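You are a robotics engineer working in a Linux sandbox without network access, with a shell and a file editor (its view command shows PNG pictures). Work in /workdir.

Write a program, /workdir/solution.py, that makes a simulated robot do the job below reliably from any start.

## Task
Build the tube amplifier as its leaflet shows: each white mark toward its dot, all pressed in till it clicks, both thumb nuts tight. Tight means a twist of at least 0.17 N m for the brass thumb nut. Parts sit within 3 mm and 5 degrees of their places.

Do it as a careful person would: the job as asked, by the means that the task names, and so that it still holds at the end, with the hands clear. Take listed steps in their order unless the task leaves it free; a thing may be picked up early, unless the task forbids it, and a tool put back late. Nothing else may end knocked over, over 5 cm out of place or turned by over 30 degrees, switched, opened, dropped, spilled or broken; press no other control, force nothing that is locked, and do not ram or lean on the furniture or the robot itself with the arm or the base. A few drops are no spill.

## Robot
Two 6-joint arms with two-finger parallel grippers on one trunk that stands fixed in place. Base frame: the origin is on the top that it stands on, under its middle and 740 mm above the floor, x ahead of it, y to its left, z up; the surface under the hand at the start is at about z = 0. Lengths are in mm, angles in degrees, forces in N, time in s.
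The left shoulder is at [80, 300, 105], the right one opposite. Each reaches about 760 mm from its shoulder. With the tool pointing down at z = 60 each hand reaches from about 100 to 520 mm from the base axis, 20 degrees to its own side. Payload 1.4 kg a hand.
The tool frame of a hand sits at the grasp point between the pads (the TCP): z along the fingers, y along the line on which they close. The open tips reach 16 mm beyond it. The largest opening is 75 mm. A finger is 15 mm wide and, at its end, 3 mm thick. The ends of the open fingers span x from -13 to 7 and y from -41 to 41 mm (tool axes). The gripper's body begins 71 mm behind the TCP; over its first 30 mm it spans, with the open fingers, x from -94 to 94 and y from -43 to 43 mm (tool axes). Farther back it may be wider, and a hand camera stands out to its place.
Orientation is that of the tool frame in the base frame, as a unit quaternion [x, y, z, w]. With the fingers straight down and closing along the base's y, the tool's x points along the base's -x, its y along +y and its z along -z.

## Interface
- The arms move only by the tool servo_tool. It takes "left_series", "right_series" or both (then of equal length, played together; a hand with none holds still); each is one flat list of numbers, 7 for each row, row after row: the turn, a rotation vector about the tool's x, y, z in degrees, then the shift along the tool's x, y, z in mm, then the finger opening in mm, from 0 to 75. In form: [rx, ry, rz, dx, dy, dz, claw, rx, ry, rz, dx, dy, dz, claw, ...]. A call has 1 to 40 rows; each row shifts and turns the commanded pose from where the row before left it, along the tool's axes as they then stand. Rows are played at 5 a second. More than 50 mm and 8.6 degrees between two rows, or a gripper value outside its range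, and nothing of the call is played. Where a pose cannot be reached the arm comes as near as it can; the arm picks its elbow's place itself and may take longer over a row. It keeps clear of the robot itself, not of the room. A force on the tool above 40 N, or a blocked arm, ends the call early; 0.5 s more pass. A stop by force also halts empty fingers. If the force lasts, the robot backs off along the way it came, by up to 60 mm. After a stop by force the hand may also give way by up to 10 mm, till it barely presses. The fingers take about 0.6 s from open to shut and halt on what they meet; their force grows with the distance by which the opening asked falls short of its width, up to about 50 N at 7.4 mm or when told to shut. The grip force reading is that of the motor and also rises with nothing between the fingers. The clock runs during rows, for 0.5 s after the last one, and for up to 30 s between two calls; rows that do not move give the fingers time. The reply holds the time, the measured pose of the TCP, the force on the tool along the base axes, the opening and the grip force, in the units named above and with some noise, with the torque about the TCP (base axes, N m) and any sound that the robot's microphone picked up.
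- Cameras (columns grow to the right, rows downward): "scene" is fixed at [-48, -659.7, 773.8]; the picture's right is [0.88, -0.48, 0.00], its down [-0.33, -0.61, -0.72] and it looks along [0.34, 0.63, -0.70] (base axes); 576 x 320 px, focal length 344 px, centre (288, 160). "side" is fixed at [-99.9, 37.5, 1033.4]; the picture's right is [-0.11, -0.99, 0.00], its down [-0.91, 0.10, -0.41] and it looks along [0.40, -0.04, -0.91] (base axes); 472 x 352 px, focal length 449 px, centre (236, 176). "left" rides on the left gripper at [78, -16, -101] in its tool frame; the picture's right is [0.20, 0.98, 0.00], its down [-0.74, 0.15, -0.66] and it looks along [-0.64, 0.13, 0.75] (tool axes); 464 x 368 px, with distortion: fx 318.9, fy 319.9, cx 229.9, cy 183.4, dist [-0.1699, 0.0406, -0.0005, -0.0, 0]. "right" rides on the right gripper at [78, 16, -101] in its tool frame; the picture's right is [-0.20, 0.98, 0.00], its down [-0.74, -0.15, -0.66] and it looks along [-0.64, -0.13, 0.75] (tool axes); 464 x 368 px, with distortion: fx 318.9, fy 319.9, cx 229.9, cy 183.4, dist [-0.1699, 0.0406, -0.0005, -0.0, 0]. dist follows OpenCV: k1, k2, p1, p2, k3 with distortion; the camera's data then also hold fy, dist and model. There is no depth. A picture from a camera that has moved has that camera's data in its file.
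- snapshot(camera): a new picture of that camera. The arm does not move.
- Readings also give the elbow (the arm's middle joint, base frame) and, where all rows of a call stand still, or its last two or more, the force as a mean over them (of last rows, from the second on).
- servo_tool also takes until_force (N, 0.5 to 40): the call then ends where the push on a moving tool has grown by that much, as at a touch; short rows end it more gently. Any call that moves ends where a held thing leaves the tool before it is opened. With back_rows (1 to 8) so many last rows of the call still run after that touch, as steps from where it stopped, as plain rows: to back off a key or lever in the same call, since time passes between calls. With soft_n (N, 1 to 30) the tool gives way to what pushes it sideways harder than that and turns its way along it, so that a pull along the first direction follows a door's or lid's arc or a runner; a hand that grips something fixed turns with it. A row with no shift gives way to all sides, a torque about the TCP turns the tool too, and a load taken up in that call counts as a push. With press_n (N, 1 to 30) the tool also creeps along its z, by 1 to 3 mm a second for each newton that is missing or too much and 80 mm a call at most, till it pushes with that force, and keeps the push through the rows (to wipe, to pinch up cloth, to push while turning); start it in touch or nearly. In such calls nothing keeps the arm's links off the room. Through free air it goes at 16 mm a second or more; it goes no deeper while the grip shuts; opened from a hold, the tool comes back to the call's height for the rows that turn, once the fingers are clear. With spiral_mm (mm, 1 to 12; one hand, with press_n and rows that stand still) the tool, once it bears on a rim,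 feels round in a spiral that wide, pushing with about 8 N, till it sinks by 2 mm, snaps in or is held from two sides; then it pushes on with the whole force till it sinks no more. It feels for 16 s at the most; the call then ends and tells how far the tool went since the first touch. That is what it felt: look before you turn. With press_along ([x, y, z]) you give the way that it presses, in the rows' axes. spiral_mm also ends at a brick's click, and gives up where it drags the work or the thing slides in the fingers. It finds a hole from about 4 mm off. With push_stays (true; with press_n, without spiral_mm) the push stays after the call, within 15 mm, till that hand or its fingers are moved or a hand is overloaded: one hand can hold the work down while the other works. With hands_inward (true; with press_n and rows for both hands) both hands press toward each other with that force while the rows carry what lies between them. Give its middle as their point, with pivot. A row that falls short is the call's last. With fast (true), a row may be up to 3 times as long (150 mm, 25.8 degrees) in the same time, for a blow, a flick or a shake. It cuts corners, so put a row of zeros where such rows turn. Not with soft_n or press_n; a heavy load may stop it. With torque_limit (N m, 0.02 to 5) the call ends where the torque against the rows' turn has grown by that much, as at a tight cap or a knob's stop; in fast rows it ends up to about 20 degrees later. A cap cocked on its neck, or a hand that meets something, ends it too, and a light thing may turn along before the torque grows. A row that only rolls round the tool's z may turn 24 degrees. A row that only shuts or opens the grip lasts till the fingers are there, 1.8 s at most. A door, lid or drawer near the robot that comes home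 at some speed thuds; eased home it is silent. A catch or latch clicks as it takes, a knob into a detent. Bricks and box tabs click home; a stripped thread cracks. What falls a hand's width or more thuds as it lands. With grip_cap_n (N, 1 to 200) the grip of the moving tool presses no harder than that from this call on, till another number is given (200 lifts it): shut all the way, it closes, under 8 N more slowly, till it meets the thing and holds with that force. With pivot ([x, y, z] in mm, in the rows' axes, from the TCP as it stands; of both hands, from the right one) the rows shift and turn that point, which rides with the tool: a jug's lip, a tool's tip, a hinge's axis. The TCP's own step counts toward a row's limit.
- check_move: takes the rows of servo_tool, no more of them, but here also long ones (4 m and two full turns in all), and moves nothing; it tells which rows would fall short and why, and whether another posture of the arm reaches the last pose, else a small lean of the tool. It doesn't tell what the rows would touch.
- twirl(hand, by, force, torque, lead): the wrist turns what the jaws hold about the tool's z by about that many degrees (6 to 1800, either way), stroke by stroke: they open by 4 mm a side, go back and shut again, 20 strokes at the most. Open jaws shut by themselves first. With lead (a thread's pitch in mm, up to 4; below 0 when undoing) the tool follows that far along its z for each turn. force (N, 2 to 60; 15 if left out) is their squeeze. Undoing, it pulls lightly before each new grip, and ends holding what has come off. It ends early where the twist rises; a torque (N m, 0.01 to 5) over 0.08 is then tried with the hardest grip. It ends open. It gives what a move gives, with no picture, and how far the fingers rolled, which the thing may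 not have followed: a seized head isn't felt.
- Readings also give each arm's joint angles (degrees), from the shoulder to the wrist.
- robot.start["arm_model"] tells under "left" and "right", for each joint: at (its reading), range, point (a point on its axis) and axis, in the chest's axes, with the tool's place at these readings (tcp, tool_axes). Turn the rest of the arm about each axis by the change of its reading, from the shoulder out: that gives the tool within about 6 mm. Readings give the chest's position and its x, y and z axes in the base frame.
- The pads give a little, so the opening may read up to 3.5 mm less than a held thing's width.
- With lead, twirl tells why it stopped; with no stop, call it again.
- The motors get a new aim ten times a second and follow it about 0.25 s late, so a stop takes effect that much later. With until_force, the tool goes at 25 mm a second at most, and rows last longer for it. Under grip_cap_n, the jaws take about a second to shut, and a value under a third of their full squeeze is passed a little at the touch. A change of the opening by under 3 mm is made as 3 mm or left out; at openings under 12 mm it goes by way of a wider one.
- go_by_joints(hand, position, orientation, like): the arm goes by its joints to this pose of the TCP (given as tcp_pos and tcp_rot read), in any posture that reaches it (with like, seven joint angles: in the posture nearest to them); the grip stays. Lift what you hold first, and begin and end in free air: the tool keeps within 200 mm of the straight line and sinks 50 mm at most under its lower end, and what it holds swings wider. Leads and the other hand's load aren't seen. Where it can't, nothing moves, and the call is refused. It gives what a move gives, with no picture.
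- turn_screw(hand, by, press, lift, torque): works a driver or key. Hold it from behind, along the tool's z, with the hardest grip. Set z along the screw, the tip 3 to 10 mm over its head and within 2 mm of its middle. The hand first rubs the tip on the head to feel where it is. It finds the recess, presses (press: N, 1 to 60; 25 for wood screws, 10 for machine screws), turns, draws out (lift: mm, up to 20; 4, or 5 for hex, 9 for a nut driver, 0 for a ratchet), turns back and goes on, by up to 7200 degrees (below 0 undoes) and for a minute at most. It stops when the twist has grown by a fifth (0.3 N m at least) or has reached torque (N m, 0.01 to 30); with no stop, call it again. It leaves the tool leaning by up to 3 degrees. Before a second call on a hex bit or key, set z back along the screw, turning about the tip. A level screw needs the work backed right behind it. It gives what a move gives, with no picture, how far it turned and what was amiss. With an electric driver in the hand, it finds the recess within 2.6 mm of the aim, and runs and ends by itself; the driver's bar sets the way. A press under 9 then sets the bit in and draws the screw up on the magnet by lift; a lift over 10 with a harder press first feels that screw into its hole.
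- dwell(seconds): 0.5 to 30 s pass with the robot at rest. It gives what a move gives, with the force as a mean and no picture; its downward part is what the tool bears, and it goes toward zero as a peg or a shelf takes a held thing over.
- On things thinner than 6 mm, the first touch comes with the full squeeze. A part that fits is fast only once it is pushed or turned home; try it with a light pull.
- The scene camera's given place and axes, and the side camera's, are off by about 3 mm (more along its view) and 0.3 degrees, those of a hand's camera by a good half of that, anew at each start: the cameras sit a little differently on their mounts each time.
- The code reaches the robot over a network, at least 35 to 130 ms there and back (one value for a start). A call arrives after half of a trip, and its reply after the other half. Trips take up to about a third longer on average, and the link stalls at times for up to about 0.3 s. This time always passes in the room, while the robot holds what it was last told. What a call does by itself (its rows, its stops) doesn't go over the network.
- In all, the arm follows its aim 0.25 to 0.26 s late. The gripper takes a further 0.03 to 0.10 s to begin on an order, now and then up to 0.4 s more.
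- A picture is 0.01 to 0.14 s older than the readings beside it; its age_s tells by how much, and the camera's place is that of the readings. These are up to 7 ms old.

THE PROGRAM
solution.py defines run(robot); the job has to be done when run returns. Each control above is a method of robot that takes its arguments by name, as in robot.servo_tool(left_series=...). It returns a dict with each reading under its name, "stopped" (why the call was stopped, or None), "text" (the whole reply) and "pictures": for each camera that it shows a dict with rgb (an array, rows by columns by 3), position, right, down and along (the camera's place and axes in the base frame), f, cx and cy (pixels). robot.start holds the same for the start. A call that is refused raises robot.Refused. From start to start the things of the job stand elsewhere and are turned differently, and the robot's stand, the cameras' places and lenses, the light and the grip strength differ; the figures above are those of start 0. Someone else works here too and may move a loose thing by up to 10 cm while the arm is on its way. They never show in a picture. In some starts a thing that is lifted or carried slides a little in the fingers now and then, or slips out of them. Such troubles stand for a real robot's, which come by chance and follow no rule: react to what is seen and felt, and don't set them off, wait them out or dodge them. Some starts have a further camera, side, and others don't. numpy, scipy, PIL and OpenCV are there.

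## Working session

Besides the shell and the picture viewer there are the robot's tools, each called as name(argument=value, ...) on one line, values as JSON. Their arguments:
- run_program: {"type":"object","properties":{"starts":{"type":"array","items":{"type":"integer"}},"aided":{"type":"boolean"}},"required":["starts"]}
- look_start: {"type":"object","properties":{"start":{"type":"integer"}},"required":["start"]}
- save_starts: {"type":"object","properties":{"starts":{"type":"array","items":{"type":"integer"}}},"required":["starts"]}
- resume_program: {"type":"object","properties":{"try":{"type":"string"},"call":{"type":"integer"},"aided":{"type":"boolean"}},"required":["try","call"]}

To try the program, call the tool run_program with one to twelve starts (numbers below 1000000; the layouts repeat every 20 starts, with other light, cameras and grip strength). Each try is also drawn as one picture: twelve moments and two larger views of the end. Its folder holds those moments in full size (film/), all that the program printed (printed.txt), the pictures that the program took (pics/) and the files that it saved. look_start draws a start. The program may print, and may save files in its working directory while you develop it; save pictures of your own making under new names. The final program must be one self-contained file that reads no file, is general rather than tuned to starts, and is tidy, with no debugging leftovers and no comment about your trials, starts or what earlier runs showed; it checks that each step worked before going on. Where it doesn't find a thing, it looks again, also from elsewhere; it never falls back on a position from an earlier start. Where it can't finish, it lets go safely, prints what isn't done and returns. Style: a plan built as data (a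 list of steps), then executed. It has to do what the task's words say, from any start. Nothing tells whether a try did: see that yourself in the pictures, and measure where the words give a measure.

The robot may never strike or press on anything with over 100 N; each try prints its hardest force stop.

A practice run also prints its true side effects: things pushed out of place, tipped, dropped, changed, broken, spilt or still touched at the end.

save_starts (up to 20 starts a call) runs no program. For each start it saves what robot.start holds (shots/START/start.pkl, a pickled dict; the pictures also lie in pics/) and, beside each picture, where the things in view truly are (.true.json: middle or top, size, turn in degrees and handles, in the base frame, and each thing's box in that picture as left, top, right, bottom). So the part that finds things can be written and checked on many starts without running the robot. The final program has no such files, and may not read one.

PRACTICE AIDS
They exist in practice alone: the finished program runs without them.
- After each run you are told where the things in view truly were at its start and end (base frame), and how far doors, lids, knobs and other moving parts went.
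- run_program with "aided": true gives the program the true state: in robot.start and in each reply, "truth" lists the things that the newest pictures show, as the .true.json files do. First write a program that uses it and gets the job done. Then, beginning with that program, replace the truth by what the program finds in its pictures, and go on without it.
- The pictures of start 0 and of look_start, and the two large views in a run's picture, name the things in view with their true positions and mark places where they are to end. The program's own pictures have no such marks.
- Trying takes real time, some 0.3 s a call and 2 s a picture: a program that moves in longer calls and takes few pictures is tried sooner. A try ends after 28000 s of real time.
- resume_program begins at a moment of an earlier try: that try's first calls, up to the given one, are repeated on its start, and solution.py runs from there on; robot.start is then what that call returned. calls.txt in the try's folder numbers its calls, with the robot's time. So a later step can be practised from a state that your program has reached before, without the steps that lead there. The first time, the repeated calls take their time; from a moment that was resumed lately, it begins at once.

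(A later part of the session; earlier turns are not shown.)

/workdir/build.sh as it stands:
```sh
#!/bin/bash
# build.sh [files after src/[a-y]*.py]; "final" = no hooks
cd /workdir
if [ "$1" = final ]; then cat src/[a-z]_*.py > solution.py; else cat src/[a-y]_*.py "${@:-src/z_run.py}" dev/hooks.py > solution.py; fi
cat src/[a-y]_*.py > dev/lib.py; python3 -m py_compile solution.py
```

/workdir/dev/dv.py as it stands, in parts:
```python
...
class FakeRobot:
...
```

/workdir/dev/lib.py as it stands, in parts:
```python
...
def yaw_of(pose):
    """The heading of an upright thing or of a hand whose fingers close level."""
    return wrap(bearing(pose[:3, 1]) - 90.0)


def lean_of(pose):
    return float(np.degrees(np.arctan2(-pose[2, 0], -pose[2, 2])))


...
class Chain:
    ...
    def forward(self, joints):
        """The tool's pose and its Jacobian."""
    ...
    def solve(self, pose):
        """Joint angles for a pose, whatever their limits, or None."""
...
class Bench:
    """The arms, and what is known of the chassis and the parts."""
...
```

```bash
cd /workdir; grep -h "robot's body" runs/*/io.txt | cut -c1-900
```

```text
42 48.6 servo right 10 {} [225.0, -320.9, 103.8] F [2.8, 1.3, 2.3] M [-0.03, 0.11, -0.07] g 0.0 40.0 right hand out of reach, approached as far as the arm can: row 5 (row 5: the arm would meet the robot's body; short by 17.0 mm and 1.0 degrees)
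9 check_move  right hand would fall short: row 2 (row 2: the arm would meet the robot's body; short by 37.0 mm and 5.0 degrees; no clear posture reaches the last pose from here; it does with the tool turned by [-8.0, 13.0, 0.0] degrees about the base axes)
16 check_move  right hand would fall short: row 2 (row 2: the arm would meet the robot's body; short by 84.0 mm and 7.0 degrees; no clear posture reaches the last pose from here; it does with the tool turned by [28.0, 10.0, 6.0] degrees about the base axes)
17 check_move  right hand would fall short: row 2 (row 2: the arm would meet the robot's body; short by 20.0 mm and 4.0 degrees; no clear posture reaches the last pose from here; it does with the tool turned by [-22.0, 20.0, 0.0] degrees about the base axes)
19 check_move  right hand would fall short: row 2 (row 2: the arm would meet the robot's body; short by 20.0 mm and 6.0 degrees; no clear posture reaches the last pose from here)
22 check_move  right hand would fall short: row 2 (row 2: the arm would meet the robot's body; short by 12.0 mm and 1.0 degrees; no clear posture reaches the last pose from here; it does with the tool turned by [-7.0, 12.0, -5.0] degrees about the base axes)
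33 check_move  right hand would fall short: row 2 (row 2: the arm would meet the robot's body; short by 80.0 mm and 9.0 degrees; no clear posture reaches the last pose from here; it does with the tool turned by [7.0, 29.0, 6.0] degrees about the base axes)
34 check_move  right hand would fall short: row 2 (row 2: the arm would meet the robot's body; short by 87.0 mm and 13.0 degrees; no clear posture reaches the last pose from here; it does with the tool turned by [4.0, 13.0, 6.0] degrees about the base axes)
37 check_move  right hand would fall short: row 2 (row 2: the arm would meet the robot's body; short by 89.0 mm and 6.0 degrees; no clear posture reaches the last pose from here)
40 check_move  right hand would fall short: row 2 (row 2: the arm would meet the robot's body; short by 95.0 mm and 16.0 degrees; no clear posture reaches the last pose from here; it does with the tool turned by [-13.0, -23.0, -14.0] degrees about the base axes)
42 check_move  right hand would fall short: row 2 (row 2: the arm would meet the robot's body; short by 40.0 mm and 5.0 degrees; no clear posture reaches the last pose from here; it does with the tool turned by [-8.0, 13.0, 0.0] degrees about the base axes)
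52 check_move  right hand would fall short: row 2 (row 2: the arm would meet the robot's body; short by 37.0 mm and 7.0 degrees; no clear posture reaches the last pose from here; it does with the tool turned by [-10.0, 11.0, 0.0] degrees about the base axes)
57 check_move  right hand would fall short: row 2 (row 2: the arm would meet the robot's body; short by 34.0 mm and 3.0 degrees; no clear posture reaches the last pose from here; it does with the tool turned by [1.0, 15.0, 0.0] degrees about the base axes)
59 check_move  right hand would fall short: row 2 (row 2: the arm would meet the robot's body; short by 19.0 mm and 3.0 degrees; no clear posture reaches the last pose from here; it does with the tool turned by [-11.0, 0.0, -10.0] degrees about the base axes)
64 check_move  right hand would fall short: row 2 (row 2: the arm would meet the robot's body; short by 60.0 mm and 3.0 degrees; no clear posture reaches the last pose from here; it does with the tool turned by [3.0, 30.0, 0.0] degrees about the base axes)
67 check_move  right hand would fall short: row 2 (row 2: the arm would meet the robot's body; short by 7.0 mm and 1.0 degrees; no clear posture reaches the last pose from here; it does with the tool turned by [-9.0, 7.0, -9.0] degrees about the base axes)
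69 check_move  right hand would fall short: row 2 (row 2: the arm would meet the robot's body; short by 18.0 mm and 4.0 degrees; no clear posture reaches the last pose from here)
70 check_move  right hand would fall short: row 2 (row 2: the arm would meet the robot's body; short by 4.0 mm and 0.0 degrees; another posture of the arm reaches the last pose)
71 check_move  right hand would fall short: row 2 (row 2: the arm would meet the robot's body; short by 96.0 mm and 17.0 degrees; no clear posture reaches the last pose from here; it does with the tool turned by [0.0, 27.0, 13.0] degrees about the base axes)
73 check_move  right hand would fall short: row 2 (row 2: the arm would meet the robot's body; short by 48.0 mm and 1.0 degrees; no clear posture reaches the last pose from here; it does with the tool turned by [-29.0, -1.0, -8.0] degrees about the base axes)
76 check_move  right hand would fall short: row 2 (row 2: the arm would meet the robot's body; short by 48.0 mm and 10.0 degrees; no clear posture reaches the last pose from here; it does with the tool turned by [-23.0, -3.0, -19.0] degrees about the base axes)
80 check_move  right hand would fall short: row 2 (row 2: the arm would meet the robot's body; short by 99.0 mm and 7.0 degrees; another posture of the arm reaches the last pose)
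86 check_move  right hand would fall short: row 2 (row 2: the arm would meet the robot's body; short by 12.0 mm and 3.0 degrees; no clear posture reaches the last pose from here)
87 check_move  right hand would fall short: row 2 (row 2: the arm would meet the robot's body; short by 8.0 mm and 2.0 degrees; no clear posture reaches the last pose from here; it does with the tool turned by [-6.0, 13.0, -5.0] degrees about the base axes)
88 check_move  right hand would fall short: row 2 (row 2: the arm would meet the robot's body; short by 117.0 mm and 15.0 degrees; no clear posture reaches the last pose from here)
89 check_move  right hand would fall short: row 2 (row 2: the arm would meet the robot's body; short by 99.0 mm and 16.0 degrees; no clear posture reaches the last pose from here; it does with the tool turned by [-8.0, -9.0, -9.0] degrees about the base axes)
90 check_move  right hand would fall short: row 2 (row 2: the arm would meet the robot's body; short by 46.0 mm and 4.0 degrees; no clear posture reaches the last pose from here; it does with the tool turned by [-22.0, 20.0, -4.0] degrees about the base axes)
96 check_move  right hand would fall short: row 2 (row 2: the arm would meet the robot's body; short by 111.0 mm and 14.0 degrees; another posture of the arm reaches the last pose)
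105 check_move  right hand would fall short: row 2 (row 2: the arm would meet the robot's body; short by 3.0 mm and 1.0 degrees; no clear posture reaches the last pose from here; it does with the tool turned by [-15.0, 1.0, 0.0] degrees about the base axes)
107 check_move  right hand would fall short: row 2 (row 2: the arm would meet the robot's body; short by 27.0 mm and 6.0 degrees; no clear posture reaches the last pose from here; it does with the tool turned by [-9.0, 12.0, 0.0] degrees about the base axes)
110 check_move  right hand would fall short: row 2 (row 2: the arm would meet the robot's body; short by 7.0 mm and 2.0 degrees; no clear posture reaches the last pose from here; it does with the tool turned by [-13.0, 0.0, -7.0] degrees about the base axes)
120 check_move  right hand would fall short: row 2 (row 2: the arm would meet the robot's body; short by 44.0 mm and 7.0 degrees; no clear posture reaches the last pose from here; it does with the tool turned by [-10.0, 8.0, -8.0] degrees about the base axes)
121 check_move  right hand would fall short: row 2 (row 2: the arm would meet the robot's body; short by 100.0 mm and 12.0 degrees; no clear posture reaches the last pose from here; it does with the tool turned by [11.0, -3.0, 9.0] degrees about the base axes)
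122 check_move  right hand would fall short: row 2 (row 2: the arm would meet the robot's body; short by 42.0 mm and 5.0 degrees; no clear posture reaches the last pose from here; it does with the tool turned by [-2.0, 15.0, -2.0] degrees about the base axes)
125 check_move  right hand would fall short: row 2 (row 2: the arm would meet the robot's body; short by 86.0 mm and 8.0 degrees; no clear posture reaches the last pose from here; it does with the tool turned by [11.0, 10.0, 0.0] degrees about the base axes)
143 check_move  right hand would fall short: row 2 (row 2: the arm would meet the robot's body; short by 39.0 mm and 11.0 degrees; no clear posture reaches the last pose from here)
146 check_move  right hand would fall short: row 2 (row 2: the arm would meet the robot's body; short by 39.0 mm and 6.0 degrees; no clear posture reaches the last pose from here; it does with the tool turned by [-3.0, 27.0, -12.0] degrees about the base axes)
148 check_move  right hand would fall short: row 2 (row 2: the arm would meet the robot's body; short by 21.0 mm and 6.0 degrees; no clear posture reaches the last pose from here; it does with the tool turned by [-30.0, 3.0, 0.0] degrees about the base axes)
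694 885.4 servo left 6 {} [165.8, 369.5, 86.5] F [-1.3, 1.8, 0.5] M [0.02, 0.03, -0.03] g 49.0 0.0 left hand out of reach, approached as far as the arm can: row 4 (row 4: the arm would meet the robot's body; short by 17.0 mm and 4.0 degrees)
700 890.4 servo left 4 {} [162.6, 367.1, 97.3] F [0.9, 0.4, 1.2] M [-0.01, 0.02, -0.02] g 49.0 0.2 left hand out of reach, approached as far as the arm can: row 2 (row 2: the arm would meet the robot's body; short by 5.0 mm and 1.0 degrees)
744 915.6 servo right 27 {} [170.9, -230.7, 67.0] F [1.6, 0.5, 2.6] M [0.0, 0.0, 0.04] g 47.6 0.1 right hand out of reach, approached as far as the arm can: row 26 (row 26: the arm would meet the robot's body; short by 6.0 mm and 1.0 degrees)
750 920.2 servo right 4 {} [169.7, -230.6, 70.1] F [0.2, 0.6, 0.8] M [-0.02, 0.06, 0.03] g 47.6 0.1 right hand out of reach, approached as far as the arm can: row 3 (row 3: the arm would meet the robot's body; short by 10.0 mm and 0.0 degrees)
756 924.9 servo right 4 {} [168.9, -229.6, 69.9] F [-0.4, -0.3, 1.9] M [-0.05, 0.08, 0.02] g 47.6 0.1 right hand out of reach, approached as far as the arm can: row 3 (row 3: the arm would meet the robot's body; short by 9.0 mm and 0.0 degrees)
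```

```bash
cd /workdir; ./build.sh; ./p <<'E'
B=Bench(FakeRobot(3))
for st,ns in((3,(694,700)),(8,(744,750,756))):
    J=pk((32,st),'joints')
    for n,h,poses,aim,j,rd,part,where in J:
        if n in ns:
            c=B.arms[h].chain; c.forward(j)
            print(st,n,h,where,'joints',j,'tcp',rd[:3,3],'yaw',yaw_of(rd),'lean',lean_of(rd)); print(c.pivots)
            print(' goal',poses[-1][:3,3],yaw_of(poses[-1]),lean_of(poses[-1]),c.solve(poses[-1]))
print(B.arms['left'].chain.limits, B.arms['left'].chain.home, B.arms['left'].chain.points,B.arms['left'].chain.axes)
E
```

```text
3 694 left travel joints [-35.9 -44.7 140.3  70.2  74.5 -65.8] tcp [165.8 369.5  86.5] yaw -30.687604056020774 lean 19.824272588264925
[[ 60.   300.    64.1 ]
 [ 76.24 311.68 105.  ]
 [-74.23 202.77 292.7 ]
 [127.93 349.18 328.47]
 [173.65 382.26 266.49]
 [155.   357.07 223.84]]
 goal [159.49 369.18  77.09] -33.95656613821944 25.297088769921146 [-47.97 -47.81 143.7   72.19  66.11 -81.26]
3 700 left travel joints [-40.8 -46.9 138.7  74.   70.4 -72.6] tcp [162.6 367.1  97.3] yaw -32.65620072694878 lean 22.780802529417922
[[ 60.   300.    64.1 ]
 [ 75.18 313.02 105.  ]
 [-70.79 187.04 285.43]
 [115.92 348.28 337.67]
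 [158.64 385.14 275.68]
 [143.64 356.51 233.78]]
 goal [159.49 369.18  77.09] -33.95657200584702 25.297091952531364 [-47.97 -47.81 143.7   72.19  66.11 -81.26]
8 744 right travel joints [ 45.5 -41.3 143.9  67.5 114.5  73.2] tcp [ 170.9 -230.7   67. ] yaw -29.276270043877872 lean 26.11026717390204
[[  60.   -300.     64.1 ]
 [  73.98 -285.7   105.  ]
 [ -48.14 -410.09  303.31]
 [ 128.6  -230.16  308.37]
 [ 164.74 -193.34  242.32]
 [ 151.87 -227.45  203.9 ]]
 goal [ 169.6  -231.23   60.47] -30.268601386465434 26.637478073312856 [ 46.68 -41.36 145.44  66.82 115.29  75.56]
8 750 right travel joints [ 46.9 -41.5 143.4  68.7 115.2  74.9] tcp [ 169.7 -230.6   70.1] yaw -29.46796417761368 lean 26.76250613526089
[[  60.   -300.     64.1 ]
 [  73.63 -285.36  105.  ]
 [ -45.89 -413.2   302.7 ]
 [ 126.35 -229.07  310.84]
 [ 161.18 -191.8   244.34]
 [ 149.18 -226.74  206.4 ]]
 goal [ 169.6  -231.23   60.47] -30.26859086409837 26.63753126055267 [ 46.68 -41.36 145.44  66.82 115.29  75.56]
8 756 right travel joints [ 47.5 -41.2 143.3  68.9 115.4  76. ] tcp [ 168.9 -229.6   69.9] yaw -29.962558455226826 lean 26.669252272014827
[[  60.   -300.     64.1 ]
 [  73.47 -285.22  105.  ]
 [ -44.   -413.54  303.62]
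 [ 126.32 -227.59  310.88]
 [ 160.45 -190.31  244.02]
 [ 148.71 -225.65  206.37]]
 goal [ 169.6  -231.23   60.47] -30.268590864098428 26.63753126055268 [ 46.68 -41.36 145.44  66.82 115.29  75.56]
[[-148.  173.]
 [ -88.  118.]
 [   2.  175.]
 [ -88.   88.]
 [   2.  178.]
 [-118.  118.]] [ 0.4  23.43 78.28 76.96 88.81  0.39] [[ 60.  300.   64.1]
 [ 80.  299.8 105. ]
 [185.  299.1 347.3]
 [437.  297.4 356.3]
 [478.2 297.1 283.3]
 [439.6 296.6 247.1]] [[ 0.    0.   -1.  ]
 [ 0.01  1.    0.  ]
 [ 0.01  1.    0.  ]
 [ 0.01  1.    0.  ]
 [ 1.   -0.01  0.02]
 [-0.02  0.02  1.  ]]
```

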